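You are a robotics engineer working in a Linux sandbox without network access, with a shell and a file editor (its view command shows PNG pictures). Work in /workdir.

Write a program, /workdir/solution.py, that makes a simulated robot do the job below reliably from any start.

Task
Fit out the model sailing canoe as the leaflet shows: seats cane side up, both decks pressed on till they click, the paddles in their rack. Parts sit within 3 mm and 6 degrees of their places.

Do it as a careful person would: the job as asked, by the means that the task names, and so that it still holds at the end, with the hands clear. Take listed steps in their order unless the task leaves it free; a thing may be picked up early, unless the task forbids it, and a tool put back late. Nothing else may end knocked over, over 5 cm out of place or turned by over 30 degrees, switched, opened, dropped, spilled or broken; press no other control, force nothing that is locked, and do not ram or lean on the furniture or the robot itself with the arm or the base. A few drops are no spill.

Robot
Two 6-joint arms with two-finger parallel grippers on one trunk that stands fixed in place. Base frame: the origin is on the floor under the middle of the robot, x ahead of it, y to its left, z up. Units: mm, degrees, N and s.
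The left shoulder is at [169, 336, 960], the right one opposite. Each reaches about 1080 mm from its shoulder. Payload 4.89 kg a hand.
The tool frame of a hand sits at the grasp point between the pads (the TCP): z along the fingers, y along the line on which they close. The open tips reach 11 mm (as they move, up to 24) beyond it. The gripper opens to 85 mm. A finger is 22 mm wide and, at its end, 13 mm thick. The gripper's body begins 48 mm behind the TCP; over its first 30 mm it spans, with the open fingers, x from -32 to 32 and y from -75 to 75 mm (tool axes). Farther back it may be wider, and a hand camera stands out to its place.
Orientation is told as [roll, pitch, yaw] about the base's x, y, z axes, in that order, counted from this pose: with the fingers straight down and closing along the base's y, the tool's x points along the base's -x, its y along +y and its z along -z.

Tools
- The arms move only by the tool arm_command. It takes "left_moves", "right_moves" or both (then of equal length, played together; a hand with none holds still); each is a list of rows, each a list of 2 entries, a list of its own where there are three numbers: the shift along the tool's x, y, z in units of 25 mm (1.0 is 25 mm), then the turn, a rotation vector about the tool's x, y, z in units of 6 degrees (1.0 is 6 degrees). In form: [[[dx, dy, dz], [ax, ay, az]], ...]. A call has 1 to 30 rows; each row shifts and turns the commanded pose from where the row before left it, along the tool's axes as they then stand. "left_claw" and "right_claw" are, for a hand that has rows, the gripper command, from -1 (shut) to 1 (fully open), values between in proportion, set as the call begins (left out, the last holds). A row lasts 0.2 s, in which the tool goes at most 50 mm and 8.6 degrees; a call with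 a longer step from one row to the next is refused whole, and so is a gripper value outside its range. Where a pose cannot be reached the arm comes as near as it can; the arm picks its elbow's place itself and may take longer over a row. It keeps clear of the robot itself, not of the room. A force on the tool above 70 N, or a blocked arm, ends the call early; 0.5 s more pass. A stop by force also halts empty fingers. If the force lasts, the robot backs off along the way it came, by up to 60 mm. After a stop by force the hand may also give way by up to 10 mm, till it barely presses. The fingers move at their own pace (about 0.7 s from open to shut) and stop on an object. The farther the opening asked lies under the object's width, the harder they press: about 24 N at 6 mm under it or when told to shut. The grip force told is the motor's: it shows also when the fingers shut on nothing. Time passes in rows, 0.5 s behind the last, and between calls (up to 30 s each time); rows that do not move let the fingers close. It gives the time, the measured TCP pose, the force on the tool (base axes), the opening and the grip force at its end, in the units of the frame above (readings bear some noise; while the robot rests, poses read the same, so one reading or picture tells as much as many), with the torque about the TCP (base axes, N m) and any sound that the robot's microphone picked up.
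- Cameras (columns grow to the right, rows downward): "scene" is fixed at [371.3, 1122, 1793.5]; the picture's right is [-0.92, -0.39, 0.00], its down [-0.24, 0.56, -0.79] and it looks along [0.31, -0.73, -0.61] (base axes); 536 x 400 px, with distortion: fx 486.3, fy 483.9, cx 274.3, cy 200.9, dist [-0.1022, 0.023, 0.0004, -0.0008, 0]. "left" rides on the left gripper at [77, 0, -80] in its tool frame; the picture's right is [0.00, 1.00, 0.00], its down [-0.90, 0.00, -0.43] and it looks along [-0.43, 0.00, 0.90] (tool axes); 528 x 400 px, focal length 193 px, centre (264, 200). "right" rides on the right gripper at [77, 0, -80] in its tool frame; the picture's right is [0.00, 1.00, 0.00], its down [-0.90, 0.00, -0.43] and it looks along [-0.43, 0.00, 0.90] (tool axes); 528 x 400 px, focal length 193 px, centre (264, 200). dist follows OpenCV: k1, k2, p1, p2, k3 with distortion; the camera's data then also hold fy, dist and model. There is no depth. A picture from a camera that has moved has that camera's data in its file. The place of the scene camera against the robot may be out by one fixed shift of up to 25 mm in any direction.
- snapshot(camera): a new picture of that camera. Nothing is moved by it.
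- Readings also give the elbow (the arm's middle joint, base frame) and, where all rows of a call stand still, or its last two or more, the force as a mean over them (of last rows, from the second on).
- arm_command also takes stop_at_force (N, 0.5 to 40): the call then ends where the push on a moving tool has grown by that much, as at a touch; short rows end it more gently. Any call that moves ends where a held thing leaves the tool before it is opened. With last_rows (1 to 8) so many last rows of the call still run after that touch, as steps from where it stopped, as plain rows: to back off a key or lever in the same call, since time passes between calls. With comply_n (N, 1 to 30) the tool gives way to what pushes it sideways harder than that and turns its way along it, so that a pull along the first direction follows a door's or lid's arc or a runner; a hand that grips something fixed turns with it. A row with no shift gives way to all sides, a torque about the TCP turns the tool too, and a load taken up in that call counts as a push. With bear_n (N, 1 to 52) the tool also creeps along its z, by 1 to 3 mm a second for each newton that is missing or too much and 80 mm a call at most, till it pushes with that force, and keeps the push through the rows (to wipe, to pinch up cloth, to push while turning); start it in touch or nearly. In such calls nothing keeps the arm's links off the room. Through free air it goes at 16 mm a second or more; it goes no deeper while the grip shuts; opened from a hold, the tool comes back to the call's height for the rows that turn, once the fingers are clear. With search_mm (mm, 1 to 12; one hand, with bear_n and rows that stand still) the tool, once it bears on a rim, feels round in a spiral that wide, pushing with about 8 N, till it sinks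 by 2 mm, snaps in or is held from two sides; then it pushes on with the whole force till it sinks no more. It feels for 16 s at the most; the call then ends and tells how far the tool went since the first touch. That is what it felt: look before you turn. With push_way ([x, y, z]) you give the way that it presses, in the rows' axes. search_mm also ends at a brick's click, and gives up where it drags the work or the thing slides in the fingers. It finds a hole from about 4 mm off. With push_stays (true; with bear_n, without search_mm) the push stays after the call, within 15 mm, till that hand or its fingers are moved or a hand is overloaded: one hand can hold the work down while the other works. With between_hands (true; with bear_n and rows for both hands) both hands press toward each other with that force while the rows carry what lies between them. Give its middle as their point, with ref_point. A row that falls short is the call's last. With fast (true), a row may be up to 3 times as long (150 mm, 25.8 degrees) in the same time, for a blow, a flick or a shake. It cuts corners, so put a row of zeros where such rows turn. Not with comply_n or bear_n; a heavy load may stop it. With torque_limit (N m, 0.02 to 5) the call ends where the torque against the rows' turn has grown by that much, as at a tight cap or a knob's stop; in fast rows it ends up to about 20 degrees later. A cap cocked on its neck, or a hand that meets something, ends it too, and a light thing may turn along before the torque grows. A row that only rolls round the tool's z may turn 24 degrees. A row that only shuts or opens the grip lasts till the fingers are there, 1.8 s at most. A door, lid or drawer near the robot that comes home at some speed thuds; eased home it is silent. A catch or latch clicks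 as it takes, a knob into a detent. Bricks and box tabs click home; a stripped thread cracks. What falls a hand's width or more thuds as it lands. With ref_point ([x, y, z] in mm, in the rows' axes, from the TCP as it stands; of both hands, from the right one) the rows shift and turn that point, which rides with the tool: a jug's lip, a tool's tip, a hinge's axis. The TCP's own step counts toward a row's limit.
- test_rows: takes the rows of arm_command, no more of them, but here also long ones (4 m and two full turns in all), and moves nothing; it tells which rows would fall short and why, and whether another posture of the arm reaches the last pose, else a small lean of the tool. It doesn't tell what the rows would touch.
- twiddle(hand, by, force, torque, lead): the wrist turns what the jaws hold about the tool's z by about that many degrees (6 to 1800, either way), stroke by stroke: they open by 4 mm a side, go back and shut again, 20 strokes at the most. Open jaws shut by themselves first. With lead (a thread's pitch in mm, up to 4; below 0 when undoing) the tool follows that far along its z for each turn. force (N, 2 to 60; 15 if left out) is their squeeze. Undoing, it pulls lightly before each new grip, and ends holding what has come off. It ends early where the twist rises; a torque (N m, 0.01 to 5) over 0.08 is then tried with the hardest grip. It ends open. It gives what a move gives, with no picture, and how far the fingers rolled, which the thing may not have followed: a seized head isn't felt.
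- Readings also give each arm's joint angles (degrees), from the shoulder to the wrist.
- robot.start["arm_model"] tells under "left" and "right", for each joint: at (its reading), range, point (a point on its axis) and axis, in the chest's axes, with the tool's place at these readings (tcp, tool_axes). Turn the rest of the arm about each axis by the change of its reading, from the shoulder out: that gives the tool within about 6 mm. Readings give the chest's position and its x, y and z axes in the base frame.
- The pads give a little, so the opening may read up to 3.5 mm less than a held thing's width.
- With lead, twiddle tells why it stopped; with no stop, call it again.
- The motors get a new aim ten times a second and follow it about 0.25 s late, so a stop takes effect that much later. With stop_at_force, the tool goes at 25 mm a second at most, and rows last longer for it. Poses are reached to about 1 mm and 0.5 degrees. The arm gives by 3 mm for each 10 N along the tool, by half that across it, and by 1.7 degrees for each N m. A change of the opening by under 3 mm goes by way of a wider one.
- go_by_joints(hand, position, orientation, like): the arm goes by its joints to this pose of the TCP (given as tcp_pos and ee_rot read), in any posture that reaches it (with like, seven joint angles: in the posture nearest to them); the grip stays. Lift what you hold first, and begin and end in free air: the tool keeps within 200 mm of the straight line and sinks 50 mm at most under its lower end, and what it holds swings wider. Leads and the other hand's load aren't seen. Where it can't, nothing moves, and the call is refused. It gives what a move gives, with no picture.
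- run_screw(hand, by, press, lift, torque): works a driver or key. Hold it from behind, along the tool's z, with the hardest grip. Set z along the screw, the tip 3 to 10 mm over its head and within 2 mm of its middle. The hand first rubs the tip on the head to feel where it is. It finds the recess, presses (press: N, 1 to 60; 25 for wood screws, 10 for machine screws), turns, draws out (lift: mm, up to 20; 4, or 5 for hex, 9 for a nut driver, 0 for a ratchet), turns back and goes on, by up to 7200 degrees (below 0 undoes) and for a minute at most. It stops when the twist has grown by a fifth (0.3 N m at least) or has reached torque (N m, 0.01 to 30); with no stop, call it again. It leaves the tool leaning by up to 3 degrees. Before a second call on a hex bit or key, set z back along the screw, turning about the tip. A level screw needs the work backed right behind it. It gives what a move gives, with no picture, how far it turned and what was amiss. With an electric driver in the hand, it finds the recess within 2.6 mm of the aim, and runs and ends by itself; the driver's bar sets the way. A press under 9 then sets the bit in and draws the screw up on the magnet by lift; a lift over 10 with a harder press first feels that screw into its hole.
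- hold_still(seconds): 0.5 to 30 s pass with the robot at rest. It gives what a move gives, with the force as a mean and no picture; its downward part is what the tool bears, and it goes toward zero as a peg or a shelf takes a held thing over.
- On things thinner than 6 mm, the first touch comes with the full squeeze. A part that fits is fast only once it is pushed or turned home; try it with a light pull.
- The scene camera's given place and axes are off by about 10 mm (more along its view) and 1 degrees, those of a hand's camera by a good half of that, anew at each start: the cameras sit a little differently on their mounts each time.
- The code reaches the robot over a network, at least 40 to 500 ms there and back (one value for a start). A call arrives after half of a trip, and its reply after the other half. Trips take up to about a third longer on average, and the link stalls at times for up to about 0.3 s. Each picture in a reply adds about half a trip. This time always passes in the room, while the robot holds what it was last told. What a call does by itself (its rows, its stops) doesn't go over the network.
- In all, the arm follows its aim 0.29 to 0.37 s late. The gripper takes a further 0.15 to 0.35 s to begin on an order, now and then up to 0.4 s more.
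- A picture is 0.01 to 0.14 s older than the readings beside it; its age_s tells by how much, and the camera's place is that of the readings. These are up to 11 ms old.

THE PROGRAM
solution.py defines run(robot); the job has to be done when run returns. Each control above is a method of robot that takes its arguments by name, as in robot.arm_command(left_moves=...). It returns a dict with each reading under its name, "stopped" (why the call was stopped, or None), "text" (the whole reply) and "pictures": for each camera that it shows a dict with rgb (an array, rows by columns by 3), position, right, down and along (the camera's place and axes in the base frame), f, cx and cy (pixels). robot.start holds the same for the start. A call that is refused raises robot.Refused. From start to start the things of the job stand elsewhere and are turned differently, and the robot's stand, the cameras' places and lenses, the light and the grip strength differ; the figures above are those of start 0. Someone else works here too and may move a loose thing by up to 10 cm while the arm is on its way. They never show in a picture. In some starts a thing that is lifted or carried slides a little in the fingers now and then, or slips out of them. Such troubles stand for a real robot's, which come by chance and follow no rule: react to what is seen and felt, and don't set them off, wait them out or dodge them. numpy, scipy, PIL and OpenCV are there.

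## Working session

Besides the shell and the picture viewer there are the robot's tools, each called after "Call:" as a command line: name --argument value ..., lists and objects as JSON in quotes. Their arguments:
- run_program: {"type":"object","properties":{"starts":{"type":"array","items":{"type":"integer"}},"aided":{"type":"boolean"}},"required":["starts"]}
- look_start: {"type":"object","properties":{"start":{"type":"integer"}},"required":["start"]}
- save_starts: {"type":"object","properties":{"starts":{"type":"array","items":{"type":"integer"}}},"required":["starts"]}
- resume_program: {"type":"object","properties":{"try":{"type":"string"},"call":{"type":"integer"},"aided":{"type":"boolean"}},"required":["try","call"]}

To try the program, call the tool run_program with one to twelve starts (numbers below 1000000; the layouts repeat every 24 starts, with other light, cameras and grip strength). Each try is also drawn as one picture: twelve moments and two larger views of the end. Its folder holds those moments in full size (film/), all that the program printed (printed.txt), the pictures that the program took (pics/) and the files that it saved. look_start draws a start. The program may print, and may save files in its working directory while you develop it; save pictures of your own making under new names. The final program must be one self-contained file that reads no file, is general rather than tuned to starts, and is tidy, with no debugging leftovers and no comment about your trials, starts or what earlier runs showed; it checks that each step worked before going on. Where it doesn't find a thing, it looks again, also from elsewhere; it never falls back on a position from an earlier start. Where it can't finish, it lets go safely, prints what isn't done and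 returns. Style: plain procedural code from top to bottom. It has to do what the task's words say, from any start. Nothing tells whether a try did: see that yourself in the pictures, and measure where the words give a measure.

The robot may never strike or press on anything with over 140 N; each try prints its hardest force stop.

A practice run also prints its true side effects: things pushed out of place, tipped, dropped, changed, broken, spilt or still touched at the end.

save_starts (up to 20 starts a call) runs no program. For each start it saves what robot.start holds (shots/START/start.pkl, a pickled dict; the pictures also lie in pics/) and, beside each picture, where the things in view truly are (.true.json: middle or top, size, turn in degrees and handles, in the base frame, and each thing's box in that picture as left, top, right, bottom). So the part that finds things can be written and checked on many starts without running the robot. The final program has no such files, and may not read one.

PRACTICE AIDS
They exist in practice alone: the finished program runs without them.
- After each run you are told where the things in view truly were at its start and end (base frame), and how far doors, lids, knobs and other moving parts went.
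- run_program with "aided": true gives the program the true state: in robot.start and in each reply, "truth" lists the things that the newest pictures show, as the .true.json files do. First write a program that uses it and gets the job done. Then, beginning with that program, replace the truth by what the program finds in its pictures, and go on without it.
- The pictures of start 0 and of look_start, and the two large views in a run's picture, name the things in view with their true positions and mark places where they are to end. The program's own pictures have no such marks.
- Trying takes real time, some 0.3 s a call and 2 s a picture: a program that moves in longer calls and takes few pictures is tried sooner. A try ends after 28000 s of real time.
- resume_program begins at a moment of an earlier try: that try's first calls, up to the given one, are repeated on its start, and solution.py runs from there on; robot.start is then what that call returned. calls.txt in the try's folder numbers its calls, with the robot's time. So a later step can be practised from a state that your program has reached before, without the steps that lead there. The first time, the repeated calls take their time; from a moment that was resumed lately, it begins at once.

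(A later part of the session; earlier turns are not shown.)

```bash
cd /workdir && cat src/c_vision.py src/d_survey.py
```

```text
# ---------------------------------------------------------------- pictures

# Paint, then mean and spread of lightness, red over green and green over blue: logarithms, against the table.
PALETTE = [
    ("table", (-0.1, 0.0, 0.0), (0.25, 0.018, 0.028)),
    ("tan", (0.12, 0.17, 0.42), (0.14, 0.035, 0.1)),
    ("tan", (-0.15, 0.14, 0.28), (0.26, 0.04, 0.08)),
    ("brown", (-0.85, 0.41, 0.24), (0.22, 0.06, 0.06)),
    ("brown", (-0.6, 0.27, 0.09), (0.22, 0.06, 0.045)),
    ("brown", (-0.15, 0.13, 0.02), (0.22, 0.04, 0.025)),
    ("brass", (-0.3, 0.24, 0.85), (0.35, 0.08, 0.2)),
    ("brass", (-1.5, 0.53, 1.0), (0.3, 0.08, 0.3)),
    ("blue", (-0.38, -0.21, -0.25), (0.28, 0.045, 0.045)),
    ("ash", (-0.45, 0.3, 0.42), (0.28, 0.055, 0.13)),
    ("cedar", (-0.15, 0.37, 0.47), (0.17, 0.06, 0.13)),
    ("cedar", (-0.63, 0.52, 0.65), (0.27, 0.08, 0.15)),
    ("white", (0.3, 0.05, 0.05), (0.1, 0.02, 0.035)),
    ("white", (0.1, 0.07, 0.11), (0.18, 0.02, 0.035)),
    ("red", (-0.75, 0.9, 0.1), (0.22, 0.2, 0.1)),
    ("dark", (-1.9, 0.15, 0.05), (0.4, 0.2, 0.2)),
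]


def colour_features(rgb):
    logs = np.log(cv2.GaussianBlur(rgb, (0, 0), 0.6) + 6)
    features = np.dstack([logs.mean(2), logs[..., 0] - logs[..., 1], logs[..., 1] - logs[..., 2]])
    top = features[:235].reshape(-1, 3)
    grey = top[(np.abs(top - (4.9, -0.05, 0.05)) < (0.5, 0.12, 0.12)).all(1)]
    return features - (np.median(grey, 0) if len(grey) > 2000 else (4.95, -0.05, 0.05)).astype(np.float32)


def paint_maps(rgb):
    """For each paint, how likely each pixel is to show it."""
    features = colour_features(rgb)
    maps = np.zeros((len(PAINTS), *rgb.shape[:2]), np.float32)
    for paint, mean, spread in PALETTE:
        maps[PAINTS.index(paint)] += np.exp(-(((features - np.float32(mean)) / np.float32(spread)) ** 2).sum(2) / 2)
    return maps / (maps + maps[1] * (np.arange(len(PAINTS)) != 1)[:, None, None].astype(np.float32) + 0.03)


def camera_of(world, view):
    return view["told"] @ world["mount"][view["hand"]]


def project(world, view, points):
    """Pixels of the points, and the points in the camera's frame."""
    local = moved(inverse(camera_of(world, view)), points)
    depth = np.maximum(local[..., 2:], 1.0)
    return local[..., :2] / depth * view["f"] + view["centre"], local


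def sample(image, pixels):
    flat = np.float32(pixels).reshape(-1, 2)
    padded = np.resize(flat, (len(flat) // 1000 + 1, 1000, 2)) if len(flat) else np.zeros((1, 1, 2), np.float32)
    values = cv2.remap(image, padded, None, cv2.INTER_LINEAR).reshape(-1, *image.shape[2:])
    return values[:len(flat)].reshape(*pixels.shape[:-1], *image.shape[2:])


def clear_of_hand(view, mount):
    """A mask of the pixels that the hand's own fingers leave free."""
    mask = np.ones(view["rgb"].shape[:2], np.float32)
    to_camera = inverse(view["told"] @ mount) @ view["tool"]
    for middle, half in zip(*gripper_boxes(view["gap"])):
        if middle[2] > -90:
            local = moved(to_camera, middle + (half + 0.7) * box((-1, 1), (-1, 1), (-1, 1)))
            pixels = local[:, :2] / np.maximum(local[:, 2:], 5) * view["f"] + view["centre"]
            cv2.fillConvexPoly(mask, cv2.convexHull(pixels.round().astype(np.int32)), 0)
    mask[:3], mask[-3:], mask[:, :3], mask[:, -3:] = 0, 0, 0, 0
    return mask


def in_sight(world, view, points, ignore=()):
    """Which points the view shows, with none of the known things in front of them."""
    pixels, local = project(world, view, points)
    seen = (local[:, 2] > 20) & (sample(view["free"], pixels) > 0.99)
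    eye = camera_of(world, view)[:3, 3]
    for name, pose in world["poses"].items():
        if name not in ignore and seen.any():
            seen[seen] = ~hidden_by(world["shapes"][name], pose, eye, points[seen])
    return seen


def visible_edges(world, view, name, pose):
    """The edge samples of a thing that a view shows, and which of them are on its outline."""
    shape, eye = world["shapes"][name], camera_of(world, view)[:3, 3]
    edges = shape["edges"]
    rays = unit(moved(inverse(pose), eye) - edges[:, :3])
    left, right = (rays * edges[:, 6:9]).sum(1), (rays * edges[:, 9:12]).sum(1)
    outline = (left > 0) != (right > 0)
    facing = np.minimum(left, right)
    keep = outline | (edges[:, 13] == 0) & (facing > 0.25) | (edges[:, 13] == 2) & (facing > 0.3)
    points = moved(pose, edges[keep, :3])
    keep[keep] = in_sight(world, view, points, [name]) & ~hidden_by(shape, pose, eye, points)
    edges = edges.copy()
    edges[(right > 0) & (left <= 0), 3:6] *= -1
    outward = unit(np.cross(edges[:, 3:6], rays))
    corner = (edges[:, 6:9] + edges[:, 9:12]) / (1.001 + (edges[:, 6:9] * edges[:, 9:12]).sum(1, keepdims=True))
    edges[:, :3] += shape["bevel"] * (np.where(outline[:, None], outward, unit(corner)) - corner)
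    return edges[keep], (outline | (edges[:, 13] == 2))[keep]


def match_edges(world, view, pose, edges, outline, reach):
    """Looks across each edge sample for the edge in the picture: offset in pixels, weight, pixels per mm."""
    points = moved(pose, edges[:, :3])
    pixels, local = project(world, view, points)
    along = unit(project(world, view, moved(pose, edges[:, :3] + 0.1 * edges[:, 3:6]))[0] - pixels)
    across = np.c_[-along[:, 1], along[:, 0]]
    steps = np.arange(-reach - 2, reach + 2.1, 0.5)
    spots = pixels[:, None] + steps[:, None] * across[:, None]
    colours = sum(sample(view["rgb"], spots + side * along[:, None]) for side in (-0.8, 0, 0.8)) / 3
    slope = np.linalg.norm(colours[:, 5:-3] - colours[:, 3:-5], axis=2)
    before = np.linalg.norm(colours[:, 4:-4] - colours[:, 2:-6], axis=2)
    after = np.linalg.norm(colours[:, 6:-2] - colours[:, 4:-4], axis=2)
    paint = np.zeros(spots.shape[:2])
    for index in np.unique(edges[:, 12]).astype(int):
        paint[edges[:, 12] == index] = sample(view["paints"][index], spots[edges[:, 12] == index])
    inside, outside = paint[:, :-8], paint[:, 8:]
    belief = np.where(outline[:, None], (0.25 + 0.75 * inside) * (1 - 0.6 * outside), 0.1 + 0.3 * np.maximum(inside, outside))
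    merit = (slope >= before) * (slope > after) * belief * slope / (slope + 12)
    best = (merit * np.exp(-(steps[4:-4] / reach) ** 2)).argmax(1)
    rows = np.arange(len(best))
    low, middle, high = before[rows, best], slope[rows, best], after[rows, best]
    offset = steps[4:-4][best] + 0.25 * (high - low) / np.maximum(2 * middle - low - high, 1e-6)
    lever = np.c_[across, -(across * local[:, :2]).sum(1) / local[:, 2]] * view["f"] / local[:, 2:]
    weight = merit[rows, best]
    return np.where(weight > 0, offset, 0), weight, lever @ camera_of(world, view)[:3, :3].T, points


def fit_edges(world, name, pose, views, spread, axes=np.eye(3), reaches=(6, 4, 3, 2, 2), calibrate=False):
    """Moves a model till its edges meet those in the views; spread says how far it may be off along and about the axes.

    With calibrate, the cameras' mounts are fitted too. Returns the pose and the share of edges that were met.
    """
    guess, hands = pose, list(world["mount"]) if calibrate else []
    frame = np.kron(np.eye(2), axes)
    stiffness = frame @ np.diag(1 / np.square(spread)) @ frame.T
    mount_stiffness = 1 / np.square([10, 10, 10, 1, 1, 1])
    for reach in reaches:
        rows, offsets, weights, outlines = [], [], [], []
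        for view in views:
            edges, outline = visible_edges(world, view, name, pose)
            offset, weight, lever, points = match_edges(world, view, pose, edges, outline, reach)
            row = np.zeros((len(points), 6 + 6 * len(hands)))
            row[:, :6] = np.c_[lever, np.radians(np.cross(points - pose[:3, 3], lever))]
            if calibrate:
                camera, column = camera_of(world, view), 6 + 6 * hands.index(view["hand"])
                row[:, column:column + 6] = -np.c_[lever @ camera[:3, :3],
                                                   np.radians(np.cross(points - camera[:3, 3], lever)) @ camera[:3, :3]]
            rows.append(row), offsets.append(offset), weights.append(weight), outlines.append(outline)
        rows, offsets, weights = np.vstack(rows), np.concatenate(offsets), np.concatenate(weights)
        prior = np.zeros((rows.shape[1],) * 2)
        prior[:6, :6] = stiffness
        prior[6:, 6:] = np.diag(np.tile(mount_stiffness, len(hands)))
        drift = np.concatenate([difference(pose, guess), *(difference(world["mount"][hand], np.eye(4)) for hand in hands)])
        step = np.zeros(len(drift))
        for scale in (reach / 2, reach / 3, reach / 4, reach / 5):
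            weighted = rows.T * weights / (1 + ((offsets - rows @ step) / scale) ** 2)
            step = np.linalg.solve(weighted @ rows + prior, weighted @ offsets - prior @ drift)
        pose = nudged(pose, step[:6])
        for index, hand in enumerate(hands, 1):
            world["mount"][hand] = world["mount"][hand] @ nudged(np.eye(4), step[6 * index:6 * index + 6])
    met = (np.exp(-((offsets - rows @ step) / 0.8) ** 2) * np.minimum(weights / 0.15, 1))[np.concatenate(outlines)]
    return pose, met.sum() / (len(met) + 5)


def colour_evidence(world, name, view, behind):
    """Paint maps running from -1 to 1, and 0 where the hand or one of the known things may be in the way."""
    mask = view["free"].copy()
    for other, pose in world["poses"].items():
        if other != name and other not in behind:
            shape = world["shapes"][other]
            pixels, local = project(world, view, moved(pose, shape["corners"]))
            for solid in shape["solids"]:
                if local[solid, 2].min() > 5:
                    outline = cv2.convexHull(pixels[solid].round().astype(np.int32))
                    cv2.fillConvexPoly(mask, outline, 0)
                    cv2.polylines(mask, [outline], True, 0, 2)
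    return mask * (2 * view["paints"] - 1), mask


def colour_scores(world, name, poses, views, evidence):
    """How well each pose covers the thing's paint and leaves none of it just outside: 1 at best."""
    faces, edges = world["shapes"][name]["few faces"], world["shapes"][name]["few edges"]
    points = np.vstack([faces[:, :3], halo_of(edges)])
    points, paints = np.float32(np.c_[points, np.ones(len(points))].T), np.r_[faces[:, 7], edges[:, 12]].astype(int)
    middles = poses[:, :3] @ np.r_[world["shapes"][name]["middle"], 1]
    total, seen = np.zeros(len(poses)), np.zeros(len(poses))
    for view, (maps, mask) in zip(views, evidence):
        pixels, local = project(world, view, middles)
        margin = world["shapes"][name]["radius"] * view["f"] / np.maximum(local[:, 2:], 1)
        shown = (np.abs(pixels - view["centre"]) < view["centre"] + margin).all(1) & (local[:, 2] > 20)
        relative = inverse(camera_of(world, view)) @ poses[shown]
        eyes = -np.einsum("nji,nj->ni", relative[:, :3, :3], relative[:, :3, 3])
        area = np.maximum(eyes @ faces[:, 3:6].T - (faces[:, :3] * faces[:, 3:6]).sum(1), 0)
        left, right = (eyes @ normal.T > (edges[:, :3] * normal).sum(1) for normal in (edges[:, 6:9], edges[:, 9:12]))
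        halo = left != right
        weights = np.c_[area * (0.65 / (area.sum(1, keepdims=True) + 1e-6)), halo * (-0.35 / (halo.sum(1, keepdims=True) + 1e-6))]
        x, y, z = (np.float32(relative[:, axis]) @ points for axis in range(3))
        scale = np.float32(view["f"]) / np.maximum(z, 1)
        columns = np.clip(x * scale + np.float32(view["centre"][0] + 0.5), 0, mask.shape[1] - 1).astype(np.int32)
        rows = np.clip(y * scale + np.float32(view["centre"][1] + 0.5), 0, mask.shape[0] - 1).astype(np.int32)
        spots = rows * mask.shape[1] + columns
        total[shown] += (weights * maps.take(spots + paints * mask.size)).sum(1)
        seen[shown] += (np.abs(weights) * mask.take(spots)).sum(1)
    return total / (0.8 * seen + 0.2 * min(len(views), 3))


def scattered(world, poses, spread, axes=np.eye(3)):
    """Each pose with a random step along and about the axes."""
    steps = world["random"].normal(size=(len(poses), 6)) * spread
    result = poses.copy()
    result[:, :3, 3] += steps[:, :3] @ axes.T
    result[:, :3, :3] = Rotation.from_rotvec(steps[:, 3:] @ axes.T, degrees=True).as_matrix() @ poses[:, :3, :3]
    return result


def best_distinct(poses, scores, count, distance, angle):
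    chosen, scores = [], scores.copy()
    while len(chosen) < count and np.isfinite(scores).any():
        best = poses[scores.argmax()]
        chosen.append(best)
        aligned = (poses[:, :3, :3] * best[:3, :3]).sum((1, 2)) > 1 + 2 * np.cos(np.radians(angle))
        scores[aligned & (np.linalg.norm(poses[:, :3, 3] - best[:3, 3], axis=1) < distance)] = -np.inf
    return np.array(chosen)


def seeds_on_paint(world, name, stances, views, evidence, count=3000):
    """Random poses, each in one of the stances over the table, that put some face of the thing on a pixel of its paint."""
    random, faces = world["random"], world["shapes"][name]["few faces"]
    paint = np.bincount(faces[:, 7].astype(int)).argmax()
    found = [np.argwhere(maps[paint] > 0.4) for maps, _ in evidence]
    seeds = [np.zeros((0, 4, 4))]
    for view, pixels in zip(views, found):
        share = int(np.ceil(count * np.sqrt(len(pixels)) / (sum(np.sqrt(len(other)) for other in found) + 1)))
        if share:
            camera = camera_of(world, view)
            rays = np.c_[(random.choice(pixels, share)[:, ::-1] - view["centre"]) / view["f"], np.ones(share)] @ camera[:3, :3].T
            poses = np.tile(np.eye(4), (share, 1, 1))
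            poses[:, :3, :3] = Rotation.from_euler("z", random.uniform(0, 2 * np.pi, (share, 1))).as_matrix()
            poses = shift(z=world["table"]) @ poses @ random.choice(stances, share)
            spots = np.einsum("nij,nj->ni", poses[:, :3, :3], random.choice(faces[faces[:, 7] == paint, :3], share)) + poses[:, :3, 3]
            hits = camera[:3, 3] + rays * ((spots[:, 2] - camera[2, 3]) / np.minimum(rays[:, 2], -0.05))[:, None]
            poses[:, :2, 3] += (hits - spots)[:, :2]
            seeds.append(poses[((poses[:, :2, 3] > WORK_AREA[0]) & (poses[:, :2, 3] < WORK_AREA[1])).all(1)])
    return np.concatenate(seeds)


def search(world, name, seeds, views, evidence, spread, axes=np.eye(3), keep=(16, 4)):
    """Improves the most promising seeds by colour, then by edges. Returns pose, share of edges met and colour score."""
    if not len(seeds):
        return None, 0.0, 0.0
    size = world["shapes"][name]["radius"]
    poses, scores = seeds, colour_scores(world, name, seeds, views, evidence)
    for count, scales in zip(keep, ((1, 1, 1, 0.7, 0.7, 0.5), (0.7, 0.5, 0.5, 0.35, 0.35, 0.25, 0.25, 0.15))):
        poses = best_distinct(poses, scores, count, size / 4, 20)
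        for scale in scales:
            tries = scattered(world, np.repeat(poses, 30, 0), scale * np.array(spread), axes)
            tries[::30] = poses
            scores = colour_scores(world, name, tries, views, evidence).reshape(-1, 30)
            poses, scores = tries[np.arange(len(poses)) * 30 + scores.argmax(1)], scores.max(1)
    results = []
    for pose in poses[scores >= scores.max() - 0.2]:
        pose, met = fit_edges(world, name, pose, views, spread, axes, reaches=(4, 3, 2, 2))
        results.append((pose, met, colour_scores(world, name, pose[None], views, evidence)[0]))
    return max(results, key=lambda result: result[1] + result[2])


# ---------------------------------------------------------------- finding things

PLANKS = ["floor board", "long seat", "short seat", "yoke", "mast thwart"]
DECKS = ["bow deck", "stern deck"]
LEVEL = np.array([6, 6, 0.5, 0.3, 0.3, 6])
ANY_WAY = np.array([4, 4, 4, 9, 9, 7])


def stances(name):
    """How a thing may lie or stand on the table, or on other things there."""
    if name in PLANKS:
        return np.array([shift(z=z) for z in (4, 4, 4, 12, 20)])
    return np.eye(4)[None]


def find(world, name, views, spread, near=None):
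    """Searches the views for a thing, if given only near a point. Returns pose, share of edges met and colour score."""
    evidence = [colour_evidence(world, name, view, ["rest"]) for view in views]
    seeds = seeds_on_paint(world, name, stances(name), views, evidence)
    if near is not None:
        seeds = seeds[np.linalg.norm(seeds[:, :2, 3] - near[:2], axis=1) < 160]
    return rather_level(world, name, search(world, name, seeds, views, evidence, spread), views, evidence)


def levelled(pose):
    return shift(*pose[:3, 3]) @ turn("z", heading(pose))


def rather_level(world, name, found, views, evidence):
    """A plank is taken to lie level unless a leaning pose fits the pictures clearly better."""
    if name not in PLANKS or found[0] is None:
        return found
    seeds = np.array([shift(z=z) @ levelled(found[0]) for z in (-3, 0, 3)])
    level = search(world, name, seeds, views, evidence, [2, 2, 3, 0.2, 0.2, 3], keep=(1, 1))
    return level if level[1] + level[2] > found[1] + found[2] - 0.05 else found
```

```bash
cd /workdir && cat dev/lib.py dev/motion.py dev/proto.py dev/f1.py
```

```text
import glob,pickle,sys,time,os
for _f in sorted(glob.glob('/workdir/src/[a-y]_*.py')): exec(compile(open(_f).read(),_f,'exec'))
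np.set_printoptions(precision=2,suppress=True,linewidth=200)
def rpyT(p,r):
    T=np.eye(4);T[:3,:3]=Rotation.from_euler('xyz',r,degrees=True).as_matrix()@np.diag([-1.,1,-1]);T[:3,3]=p;return T
def loadv(f,world=None):
    d=pickle.load(open(f,'rb'));p=d['pic'];r=d['r'];h=d['h']
    told=np.eye(4);told[:3,:3]=Rotation.from_matrix(np.stack([p['right'],p['down'],p['along']],1)).as_matrix();told[:3,3]=p['position']
    v=dict(hand=h,rgb=np.float32(p['rgb']),told=told,tool=rpyT(r[h+'_tcp_pos'],r[h+'_ee_rot']),gap=r[h+'_finger_gap'],f=p['f'],centre=np.array([p['cx']-.5,p['cy']-.5]),name=f,truth=d.get('truth'))
    v['paints']=paint_maps(v['rgb']);v['free']=clear_of_hand(v,world['mount'][h] if world else np.eye(4))
    return v
def draw(world,v,things,sc=2,crop=None,match=None):
    im=cv2.resize(np.uint8(v['rgb'])[...,::-1],None,fx=sc,fy=sc,interpolation=cv2.INTER_CUBIC)
    im=np.ascontiguousarray(im);allp=[]
    for n,T in things.items():
        e,o=visible_edges(world,v,n,T)
        px=project(world,v,moved(T,e[:,:3]))[0];allp.append(project(world,v,moved(T,world['shapes'][n]['corners']))[0])
        for (x,y),oo in zip((px+.5)*sc-.5,o): cv2.circle(im,(int(x*16),int(y*16)),10 if sc>2 else 4,(255,0,255) if oo else (255,255,0),-1,cv2.LINE_AA,4)
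    if crop:
        c=(np.vstack(allp).min(0)+np.vstack(allp).max(0))/2 if isinstance(crop,int) else crop[1:]
        r=crop if isinstance(crop,int) else crop[0]
        im=cv2.getRectSubPix(im,(int(r*sc),int(r*sc)),(float(round(c[0]*sc)+.5),float(round(c[1]*sc)+.5)))
    return im
def tile(ims,cols):
    h=max(i.shape[0] for i in ims)+4;w=max(i.shape[1] for i in ims)+4
    W=np.zeros((h*((len(ims)+cols-1)//cols),w*cols,3),np.uint8)
    for k,i in enumerate(ims): W[h*(k//cols):h*(k//cols)+i.shape[0],w*(k%cols):w*(k%cols)+i.shape[1]]=i
    return W
def label(im,t): cv2.putText(im,str(t),(3,14),0,0.5,(0,255,255),1);return im
def truth(s): return pickle.load(open('/workdir/data/%d/truth.pk'%s,'rb'))
def edge_report(recs,shape,groups=None):
    """recs: (edges, outline, offset, weight, lever in the model's frame). Prints how each edge should move."""
    e,o,off,w,lv=[np.concatenate([r[i] for r in recs]) for i in range(5)]
    ids=e[:,14].astype(int) if groups is None else groups(e)
    for k in np.unique(ids):
      for oo in (True,False):
        m=(ids==k)&(w>0.06)&(o==oo)
        if m.sum()<25: continue
        d=np.zeros(3)
        for sc in (1,.7,.5,.5):
            W=w[m]/(1+((off[m]-lv[m]@d)/sc)**2);A=lv[m].T*W
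            d=np.linalg.solve(A@lv[m]+np.eye(3)*W.sum()*0.003,A@off[m])
        r=off[m]-lv[m]@d
        print(k,'out' if oo else 'cre','at',e[m,:3].mean(0).round(1),'n',m.sum(),'frac %.2f'%(m.sum()/((ids==k)&(o==oo)).sum()),'move',d,'bias %.2f mad %.2f w %.2f'%(np.median(off[m]),np.median(np.abs(r)),w[m].mean()))
TN={'short seat':'short seat','long seat':'long seat','yoke':'carrying yoke','mast thwart':'mast thwart','floor board':'floor board','bow deck':'bow deck','stern deck':'stern deck','rest':'parts rest','block':'parts block','leaflet':'canoe leaflet','hull':'canoe hull'}
def true_poses(s):
    T=truth(s);P={}
    for n,k in TN.items():
        if k not in T: continue
        t=T[k];c=t['centre'];y=t['yaw']
        if n=='hull': P[n]=shift(c[0]-24,c[1],740)
        elif n in('rest','block'): P[n]=shift(c[0],c[1],740)@turn('z',y)
        elif n=='leaflet': P[n]=shift(c[0],c[1],740)@turn('z',y+90)
        elif 'deck' in n: P[n]=shift(c[0],c[1],c[2]-12)@turn('z',y+180*('stern' in n))@shift(-2)
        elif n=='floor board': P[n]=shift(*c)@turn('z',y)
        else: P[n]=shift(*c)@turn('z',y+90)
    if 'block' in P:
        for n,T_ in IN_BLOCK.items(): P[n]=P['block']@T_
    return P
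_SH=None
def shapes():
    global _SH
    if _SH is None:
        key=hash_src=open('/workdir/src/a_geometry.py').read()+open('/workdir/src/b_models.py').read()
        try:
            k,_SH=pickle.load(open('/tmp/shapes.pkl','rb'));assert k==key
        except Exception:
            _SH=build_shapes();pickle.dump((key,_SH),open('/tmp/shapes.pkl','wb'))
    return _SH
def calworld(s):
    T,m=pickle.load(open('/workdir/dev/cal.pkl','rb'))[s]
    return dict(shapes=shapes(),poses={'hull':T},mount=m,random=np.random.default_rng(0),table=T[2,3])
def views(s,w,pat='s??'): return [loadv(f,w) for f in sorted(glob.glob('/workdir/data/%d/%s.pkl'%(s,pat)))]
def symdiff(n,A,B):
    c=[np.eye(4)]
    if n in PLANKS or n in('rest','block') or 'paddle' in n: c.append(turn('z',180))
    return min((apart(A@k,B) for k in c),key=lambda a:a[1])
import numpy as np, cv2, pickle
from scipy.spatial.transform import Rotation as Rot
R0=np.diag([-1.,1.,-1.])
def rpy(r,p,y): return Rot.from_euler('xyz',[r,p,y],degrees=True).as_matrix()@R0
def torpy(R): return Rot.from_matrix(R@R0).as_euler('xyz',degrees=True)
CAMP=np.array([77.,0,-80]); CAMR=np.array([[0,1,0],[-0.9026,0,-0.4305],[-0.4305,0,0.9026]]).T
class Arm:
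    def __init__(s,robot,h):
        s.r=robot;s.h=h;s.last=robot.start
        s.p=np.array(robot.start[h+'_tcp_pos'],float); s.R=rpy(*robot.start[h+'_ee_rot'])
    def meas(s): return np.array(s.last[s.h+'_tcp_pos'],float), rpy(*s.last[s.h+'_ee_rot'])
    def rows(s,p,R,step=40,ang=8):
        p=np.array(p,float)
        rv=Rot.from_matrix(s.R.T@R).as_rotvec()
        n=max(1,int(np.ceil(max(np.linalg.norm(p-s.p)/step,np.degrees(np.linalg.norm(rv))/ang))))
        out=[];Rc=s.R
        for i in range(n):
            d=Rc.T@(p-s.p)/n
            out.append([list(d/25),list(np.degrees(rv)/n/6)])
            Rc=Rc@Rot.from_rotvec(rv/n).as_matrix()
        return out
    def go(s,p,R=None,claw=None,step=40,ang=8,hold=0,**kw):
        if R is None:R=s.R
        rows=s.rows(p,R,step,ang)+[[[0,0,0],[0,0,0]]]*hold
        for i in range(0,len(rows),30):
            a={s.h+'_moves':rows[i:i+30]}
            if claw is not None:a[s.h+'_claw']=claw
            s.last=s.r.arm_command(**a,**kw)
            if s.last['stopped']:break
        s.p=np.array(p,float);s.R=R
        mp,mR=s.meas()
        if s.last['stopped'] or np.linalg.norm(mp-s.p)>8:
            print('stopped',s.last['stopped'],s.p,mp); s.p,s.R=mp,mR
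        return s.last
    def campose(s,c,R): return np.array(c)-R@CAMP
def snap(robot,h,name):
    r=robot.snapshot(camera=h); pic=r['pictures'][h]
    pickle.dump({'h':h,'pic':pic,'r':{k:v for k,v in r.items() if k!='pictures'}},open(name+'.pkl','wb'))
    return pic
def ik(h,p,R):
    """joint angles (6) and stretch for a UR-like arm; None if out of reach"""
    sg=1 if h=='left' else -1
    B=np.array([60,420*sg,960.])
    W=np.array(p)-242*R[:,2]-B
    rho=np.hypot(W[0],W[1])
    if rho<140: return None
    az=np.arctan2(W[1],W[0])+sg*np.arcsin(134/rho)
    r=np.array([np.cos(az),np.sin(az),0]);u=np.array([-np.sin(az),np.cos(az),0])
    a=np.cross(R[:,2],u); n=np.linalg.norm(a)
    if n<0.2: return None
    a/=n
    W1=W-100*a
    d=np.hypot(W1@r,W1[2])
    x6=np.cross(u,a)
    # roll of the last joint
    yref=np.cross(a,R[:,2]); q7=np.degrees(np.arctan2(-R[:,1]@a,R[:,1]@yref))
    return d,np.degrees(az),q7
def view(T,az,dist,el=64.5,up=0):
    """tool pose whose camera looks at T along azimuth az, el degrees down; T sits `up` degrees above the picture's middle"""
    R=rpy(0,0,az)@Rot.from_euler('y',(el+0-up-64.5),degrees=True).as_matrix()
    a=np.radians(az);e=np.radians(el)
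    c=np.array(T)-dist*np.array([np.cos(a)*np.cos(e),np.sin(a)*np.cos(e),-np.sin(e)])
    return c-R@CAMP,R
def goyaw(A,p,R,**kw):
    y0=torpy(A.R)[2]; y1=torpy(R)[2]
    a=ik(A.h,A.p,A.R)[2]; b=ik(A.h,p,R)[2]
    if abs(a-b)>150:
        A.go((A.p+np.array(p))/2,rpy(0,0,y0+(b-a)/2))
    return A.go(p,R,hold=2,**kw)
def snapA(A,name):
    r=A.r.snapshot(camera=A.h); pic=r['pictures'][A.h]
    pickle.dump({'h':A.h,'pic':pic,'r':{k:v for k,v in A.last.items() if k!='pictures'},'truth':r.get('truth')},open(name+'.pkl','wb'))
    return pic
Z=[[0,0,0],[0,0,0]]
def tipz(g): return np.interp(g,[0,14,25,34,42,64,85],[24.2,24.2,23.8,23.1,22.1,17.8,10.6])
def claw(g): return g/42.5-1
def Rz(a): return Rot.from_euler('z',a,degrees=True).as_matrix()
def brief(A,tag):
    r=A.last;h=A.h
    extra=[l for l in r['text'].split('\n') if not l.startswith(('left_','right_','chest','time','left joints','right joints'))]
    print(tag,r['time'],r[h+'_tcp_pos'],r[h+'_ee_rot'],'F',r.get(h+'_mean force') or r[h+'_ft_force'],'gap',r[h+'_finger_gap'],r[h+'_finger_force'],extra)
def sync(A,p,R,n=4,tol=0.5):
    A.go(p,R,hold=1)
    for i in range(n):
        mp,mR=A.meas()
        if np.abs(mp-p).max()<tol and np.degrees(Rot.from_matrix(mR.T@R).magnitude())<0.3: break
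        A.p,A.R=mp,mR; A.go(p,R,hold=1)
def bear(A,n,rows=10,**kw):
    A.last=A.r.arm_command(**{A.h+'_moves':[Z]*rows},bear_n=n,push_way=list(A.R.T@[0,0,-1]),**kw);A.p,A.R=A.meas()
def truth(A,name):
    t=A.r.snapshot(camera='scene')['truth']
    print('   truth',[(x['centre'],x['yaw'],x['tilt']) for x in t if x['name']==name])
def job(A,name,c,yaw,c2,yaw2,w,zlow,gyaw,tilt,rimdrop,op=12,lift=110,force=5,search=2,off=(0,0)):
    """c: point of the part (its foot), zlow: height of the lowest finger corner above it"""
    c=np.array(c,float);c2=np.array(c2,float)
    R=rpy(0,-tilt,gyaw)
    corner=np.array([11*np.sign(tilt),0,tipz(w)])
    p=c+[off[0],off[1],zlow]-R@corner
    D=Rz(yaw2-yaw);R2=D@R;p2=c2+D@(p-c)
    print('==',name,ik(A.h,p,R),ik(A.h,p2,R2))
    top=max(A.p[2],p[2]+80,900)
    A.go([A.p[0],A.p[1],top]);goyaw(A,[p[0]-20,p[1],top],R,claw=claw(w+op));sync(A,p+[0,0,25],R)
    A.go(p,R,step=3,stop_at_force=4);sync(A,p,R,2);brief(A,'at')
    A.go(p,R,claw=-1,hold=3);brief(A,'shut');snapA(A,name.replace(' ','')+'0')
    A.go(p+[0,0,30],R,step=6);A.go(p+[0,0,lift]-[20,0,0],R);snapA(A,name.replace(' ','')+'1');brief(A,'lifted')
    goyaw(A,p2+[0,0,max(60,A.p[2]-p2[2])],R2)
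    sync(A,p2+[0,0,rimdrop+3],R2);snapA(A,name.replace(' ','')+'2');brief(A,'over');print('   goal',np.round(p2,1))
    bear(A,3,14);brief(A,'bear')
    if A.p[2]>p2[2]+2.0:
        bear(A,force,5,search_mm=search);brief(A,'search')
    if force>10: bear(A,force,10);brief(A,'press')
    snapA(A,name.replace(' ','')+'3')
    A.go(A.p,claw=claw(w+8),hold=3);A.go(A.p+[0,0,20],step=5);A.go(A.p+[0,0,60]);truth(A,name);snapA(A,name.replace(' ','')+'4')
def run(robot):
    L=Arm(robot,'left');Rr=Arm(robot,'right')
    hx,hy=698,10
    L.go([700,200,1000],R0)
    job(L,'floor board',[911,37,740],-93,[hx,hy,779],-90,26,1.5,-93,20,11,off=(1,25))
    job(L,'short seat',[830,384,740],102,[hx,hy+112,806],90,26,1.2,12,0,8)
    job(L,'carrying yoke',[930,274,756],-77,[hx,hy,806],-90,14,-1,13,0,8)
    job(L,'long seat',[942,218,756],-77,[hx,hy-58,806],-90,26,-1,13,0,8)
    job(L,'mast thwart',[759,385,740],-7,[hx,hy-118,806],-90,20,1.2,83,0,8)
    k=np.array([666,313,740])+Rz(-119)@[2,0,0]
    job(L,'stern deck',k,-119,[hx,hy+177,814],-90,16,7.5,-29,0,5,force=20)
    L.go([600,400,1000],R0)
    Rr.go([700,-350,1000],R0)
    k=np.array([769,-314,740])+Rz(-176)@[-2,0,0]
    job(Rr,'bow deck',k,-176,[hx,hy-177,814],-90,15,7.5,-86,0,5,force=20)
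    Rr.go([740,-350,1000],R0)
from lib import *
from multiprocessing import Pool
cv2.setNumThreads(1);shapes();PP=pickle.load(open('poses.pkl','rb'))
def one(s):
    w=calworld(s);m=w['mount'];w['mount']={h:np.eye(4) for h in m};H=w['poses'].pop('hull');V=views(s,w);P=PP[s];o=[];t=time.time()
    T,q,c=find(w,'hull',V,[8,8,.5,.3,.3,3]);o.append('hull %.0f/%.0f q%.2f c%.2f'%(*apart(T,H),q,c))
    w['mount']=m;w['poses']['hull']=H;V=views(s,w)
    for n in ['leaflet','rest','block','floor board','long seat','short seat','bow deck','stern deck','yoke','mast thwart']:
        T,q,c=find(w,n,V,ANY_WAY if n in PLANKS else LEVEL*(2 if n=='leaflet' else 1))
        d=symdiff(n,T,P[n])
        if 'deck' in n: d=min(symdiff(n,T,P[k]) for k in DECKS)
        o+=['%s%s %.0f/%.0f q%.2f c%.2f'%('**' if d[0]>3 or d[1]>6 else '',n[:5],*d,q,c)]*int(d[0]>3+3*(n=='leaflet') or d[1]>6 or q<.6 or c<.5)
        w['poses'][n]=T
        if n=='block':
            for k in IN_BLOCK: w['poses'][k]=P[k]
    return '%d %.0fs '%(s,time.time()-t)+'|'.join(o)
with Pool(2) as p:
    for r in p.imap(one,map(int,sys.argv[1:])): print(r)
```

```bash
cd /workdir && cat solution.py && ls runs runs/011* data/ && cat dev/c2.py dev/c4.py
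```

```text
import numpy as np, cv2, pickle
from scipy.spatial.transform import Rotation as Rot
R0=np.diag([-1.,1.,-1.])
def rpy(r,p,y): return Rot.from_euler('xyz',[r,p,y],degrees=True).as_matrix()@R0
def torpy(R): return Rot.from_matrix(R@R0).as_euler('xyz',degrees=True)
CAMP=np.array([77.,0,-80]); CAMR=np.array([[0,1,0],[-0.9026,0,-0.4305],[-0.4305,0,0.9026]]).T
class Arm:
    def __init__(s,robot,h):
        s.r=robot;s.h=h;s.last=robot.start
        s.p=np.array(robot.start[h+'_tcp_pos'],float); s.R=rpy(*robot.start[h+'_ee_rot'])
    def meas(s): return np.array(s.last[s.h+'_tcp_pos'],float), rpy(*s.last[s.h+'_ee_rot'])
    def rows(s,p,R,step=40,ang=8):
        p=np.array(p,float)
        rv=Rot.from_matrix(s.R.T@R).as_rotvec()
        n=max(1,int(np.ceil(max(np.linalg.norm(p-s.p)/step,np.degrees(np.linalg.norm(rv))/ang))))
        out=[];Rc=s.R
        for i in range(n):
            d=Rc.T@(p-s.p)/n
            out.append([list(d/25),list(np.degrees(rv)/n/6)])
            Rc=Rc@Rot.from_rotvec(rv/n).as_matrix()
        return out
    def go(s,p,R=None,claw=None,step=40,ang=8,hold=0,**kw):
        if R is None:R=s.R
        rows=s.rows(p,R,step,ang)+[[[0,0,0],[0,0,0]]]*hold
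        for i in range(0,len(rows),30):
            a={s.h+'_moves':rows[i:i+30]}
            if claw is not None:a[s.h+'_claw']=claw
            s.last=s.r.arm_command(**a,**kw)
            if s.last['stopped']:break
        s.p=np.array(p,float);s.R=R
        mp,mR=s.meas()
        if s.last['stopped'] or np.linalg.norm(mp-s.p)>8:
            print('stopped',s.last['stopped'],s.p,mp); s.p,s.R=mp,mR
        return s.last
    def campose(s,c,R): return np.array(c)-R@CAMP
def snap(robot,h,name):
    r=robot.snapshot(camera=h); pic=r['pictures'][h]
    pickle.dump({'h':h,'pic':pic,'r':{k:v for k,v in r.items() if k!='pictures'}},open(name+'.pkl','wb'))
    return pic
def ik(h,p,R):
    """joint angles (6) and stretch for a UR-like arm; None if out of reach"""
    sg=1 if h=='left' else -1
    B=np.array([60,420*sg,960.])
    W=np.array(p)-242*R[:,2]-B
    rho=np.hypot(W[0],W[1])
    if rho<140: return None
    az=np.arctan2(W[1],W[0])+sg*np.arcsin(134/rho)
    r=np.array([np.cos(az),np.sin(az),0]);u=np.array([-np.sin(az),np.cos(az),0])
    a=np.cross(R[:,2],u); n=np.linalg.norm(a)
    if n<0.2: return None
    a/=n
    W1=W-100*a
    d=np.hypot(W1@r,W1[2])
    x6=np.cross(u,a)
    # roll of the last joint
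    yref=np.cross(a,R[:,2]); q7=np.degrees(np.arctan2(-R[:,1]@a,R[:,1]@yref))
    return d,np.degrees(az),q7
def view(T,az,dist,el=64.5,up=0):
    """tool pose whose camera looks at T along azimuth az, el degrees down; T sits `up` degrees above the picture's middle"""
    R=rpy(0,0,az)@Rot.from_euler('y',(el+0-up-64.5),degrees=True).as_matrix()
    a=np.radians(az);e=np.radians(el)
    c=np.array(T)-dist*np.array([np.cos(a)*np.cos(e),np.sin(a)*np.cos(e),-np.sin(e)])
    return c-R@CAMP,R
def goyaw(A,p,R,**kw):
    y0=torpy(A.R)[2]; y1=torpy(R)[2]
    a=ik(A.h,A.p,A.R)[2]; b=ik(A.h,p,R)[2]
    if abs(a-b)>150:
        A.go((A.p+np.array(p))/2,rpy(0,0,y0+(b-a)/2))
    return A.go(p,R,hold=2,**kw)
def snapA(A,name):
    r=A.r.snapshot(camera=A.h); pic=r['pictures'][A.h]
    pickle.dump({'h':A.h,'pic':pic,'r':{k:v for k,v in A.last.items() if k!='pictures'},'truth':r.get('truth')},open(name+'.pkl','wb'))
    return pic
def run(robot):
    L=Arm(robot,'left');Rr=Arm(robot,'right')
    allt={}
    def sn(A,name):
        snapA(A,name)
        for t in pickle.load(open(name+'.pkl','rb'))['truth']: allt[t['name']+str(t['centre'][1] if t['name']=='paddle' else '')]=t
    for A,s in ((Rr,-1),(L,1)):
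        A.go([400,600*s,1080],R0)
    for A,s in ((L,1),(Rr,-1)):
        for i,(x,y) in enumerate(((860,440),(840,220),(770,20))):
            A.go([x,y*s,1030],rpy(0,-12,0),hold=1); sn(A,'s%s%d'%(A.h[0],i))
        hy=allt['canoe hull']['centre'][1]
        for i,(dx,dy,z,r,p,yaw) in enumerate(((-20,100,905,0,-30,0),(0,120,890,0,0,80),(0,110,890,0,0,0),(0,130,905,0,-25,-90),(0,110,890,0,0,-175))):
            P=[698+dx,hy+dy*s,z];R=rpy(r,p,yaw*s);k=ik(A.h,P,R)
            if k[0]>812: print('far',i,k)
            goyaw(A,P,R); sn(A,'c%s%d'%(A.h[0],i))
        goyaw(A,[600,hy+150*s,1030],rpy(0,0,-80*s))
        A.go([400,600*s,1080],R0)
    pickle.dump(allt,open('truth.pk','wb'))
data/:
0
1
10
11
12
13
14
15
16
17
18
19
2
20
21
22
23
3
4
5
6
7
8
9

runs:
002_start1
004_start4
005_start4
006_start4
007_start4
008_start4
009_start4
010_start4
011_start4
012_start4
013_start0
013_start1
013_start10
013_start11
013_start2
013_start3
013_start4
013_start5
013_start6
013_start7
013_start8
013_start9
014_start12
014_start13
014_start14
014_start15
014_start16
014_start17
014_start18
014_start19
014_start20
014_start21
014_start22
014_start23

runs/011_start4:
bowdeck0.pkl
bowdeck1.pkl
bowdeck2.pkl
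bowdeck3.pkl
bowdeck4.pkl
calls.txt
carryingyoke0.pkl
carryingyoke1.pkl
carryingyoke2.pkl
carryingyoke3.pkl
carryingyoke4.pkl
film
film.png
floorboard0.pkl
floorboard1.pkl
floorboard2.pkl
floorboard3.pkl
floorboard4.pkl
longseat0.pkl
longseat1.pkl
longseat2.pkl
longseat3.pkl
longseat4.pkl
mastthwart0.pkl
mastthwart1.pkl
mastthwart2.pkl
mastthwart3.pkl
mastthwart4.pkl
pics
printed.txt
shortseat0.pkl
shortseat1.pkl
shortseat2.pkl
shortseat3.pkl
shortseat4.pkl
solution.py
sterndeck0.pkl
sterndeck1.pkl
sterndeck2.pkl
sterndeck3.pkl
sterndeck4.pkl
from lib import *
from multiprocessing import Pool
cv2.setNumThreads(1)
H=hull_model()
free=len(sys.argv)>1
def one(s):
    w=dict(shapes={'hull':H},poses={},mount={'left':np.eye(4),'right':np.eye(4)})
    S=[loadv(f) for f in sorted(glob.glob('/workdir/data/%d/s??.pkl'%s))];C=[loadv(f) for f in sorted(glob.glob('/workdir/data/%d/c??.pkl'%s))]
    c=truth(s)['canoe hull']['centre'];T0=shift(c[0]-24,c[1],740)
    T,q=fit_edges(w,'hull',T0,S,[10,10,3,.03,.03,3],reaches=(12,9,6,4,3),calibrate=True)
    T,q=fit_edges(w,'hull',T,S+C,[10,10,3,.003,.003,3],reaches=(9,6,4,3,2,2),calibrate=True)
    recs=[]
    for v in C:
        e,o=visible_edges(w,v,'hull',T);off,wt,lv,_=match_edges(w,v,T,e,o,3)
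        recs.append((e,o,off,wt,lv@T[:3,:3]))
    return T,T0,q,w['mount'],recs
with Pool(2) as p: R=p.map(one,range(24))
D=np.array([difference(r[0],r[1]) for r in R]);print(D.mean(0),D.std(0),np.round([r[2] for r in R],2))
M=np.array([difference(m,np.eye(4)) for r in R for m in r[3].values()]);print(M.mean(0),M.std(0),np.abs(M).max(0))
pickle.dump([(r[0],r[3]) for r in R],open('cal.pkl','wb'))
def groups(e):
    g=e[:,14].astype(int).copy();x,y,z=e[:,:3].T
    rim=(e[:,13]==1)&(z>73); g[rim]=1000+100*(x[rim]>0)+(np.abs(y[rim])//45)
    pl=(e[:,13]==2)&(z>73); st=pl&(np.abs(np.abs(y)-150)<.01); g[pl]=2000+100*(x[pl]>0)+(np.abs(y[pl])-150)//24; g[st]=2500+(y[st]>0)
    g[(e[:,13]==2)&(abs(z-49.3)<1.5)]=3000
    return g
edge_report([x for r in R for x in r[4]],H,groups)
from lib import *
from multiprocessing import Pool
cv2.setNumThreads(1);shapes()
def one(s):
    w=calworld(s);P=true_poses(s);P['hull']=w['poses']['hull'];w['poses']=P;V=views(s,w)+views(s,w,'c??');T=truth(s)
    P0=dict(P);out={};recs={};col=[]
    for n in P:
        if n=='hull': continue
        tilted=n in TN and T[TN[n]].get('tilt',0)>1
        P[n],q=fit_edges(w,n,P[n],V,[3,3,3,20,20,3] if tilted else [3,3,2,2,2,3],reaches=(6,4,3,3,2,2) if tilted or n=='leaflet' else (3,2,2))
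        out[n]=np.r_[difference(inverse(P0[n])@P[n],np.eye(4)),q,tilted]
        recs[n]=[]
        for v in V:
            e,o=visible_edges(w,v,n,P[n]);off,wt,lv,_=match_edges(w,v,P[n],e,o,3 if n!='leaflet' else 10);recs[n].append((e,o,off,wt,lv@P[n][:3,:3]))
    rng=np.random.default_rng(s)
    for v in V:
        F=colour_features(v['rgb']);eye=camera_of(w,v)[:3,3]
        g=cv2.dilate(np.linalg.norm(np.dstack([cv2.Sobel(v['rgb'],-1,1,0),cv2.Sobel(v['rgb'],-1,0,1)]),axis=2),np.ones((2,2)))
        for n in P:
            f=w['shapes'][n]['faces'];f=f[rng.random(len(f))<min(1,600/len(f))];X=moved(P[n],f[:,:3]);c=((f[:,3:6]@P[n][:3,:3].T)*unit(eye-X)).sum(1)
            k=(c>0.45)&in_sight(w,v,X,[n])&~hidden_by(w['shapes'][n],P[n],eye,X)&(np.linalg.norm(X-eye,axis=1)<480)
            px=project(w,v,X[k])[0]
            col+=[(n,PAINTS[int(p)],*x,gg) for p,x,gg in zip(f[k,7],sample(F,px),sample(g,px))]
        X=np.c_[rng.uniform(620,1100,600),rng.uniform(-450,P['hull'][1,3]+420,600),np.full(600,740.)];k=in_sight(w,v,X);px=project(w,v,X[k])[0]
        col+=[('table','table',*x,gg) for x,gg in zip(sample(F,px),sample(g,px))]
    return P,out,recs,(np.array([c[0]+'/'+c[1] for c in col]),np.float32([c[2:] for c in col]))
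with Pool(2) as p: R=p.map(one,range(24))
pickle.dump([r[0] for r in R],open('poses.pkl','wb'))
pickle.dump([r[3] for r in R],open('/tmp/col.pkl','wb'));pickle.dump([r[2] for r in R],open('/tmp/recs.pkl','wb'))
for n in R[0][1]:
    D=np.array([r[1][n] for r in R]);F=D[D[:,7]==0]
    print(n,F[:,:7].mean(0),F[:,:7].std(0),'minq %.2f'%F[:,6].min(),[(s,d[3:5].round(),round(d[6],2)) for s,d in enumerate(D) if d[7]])
```

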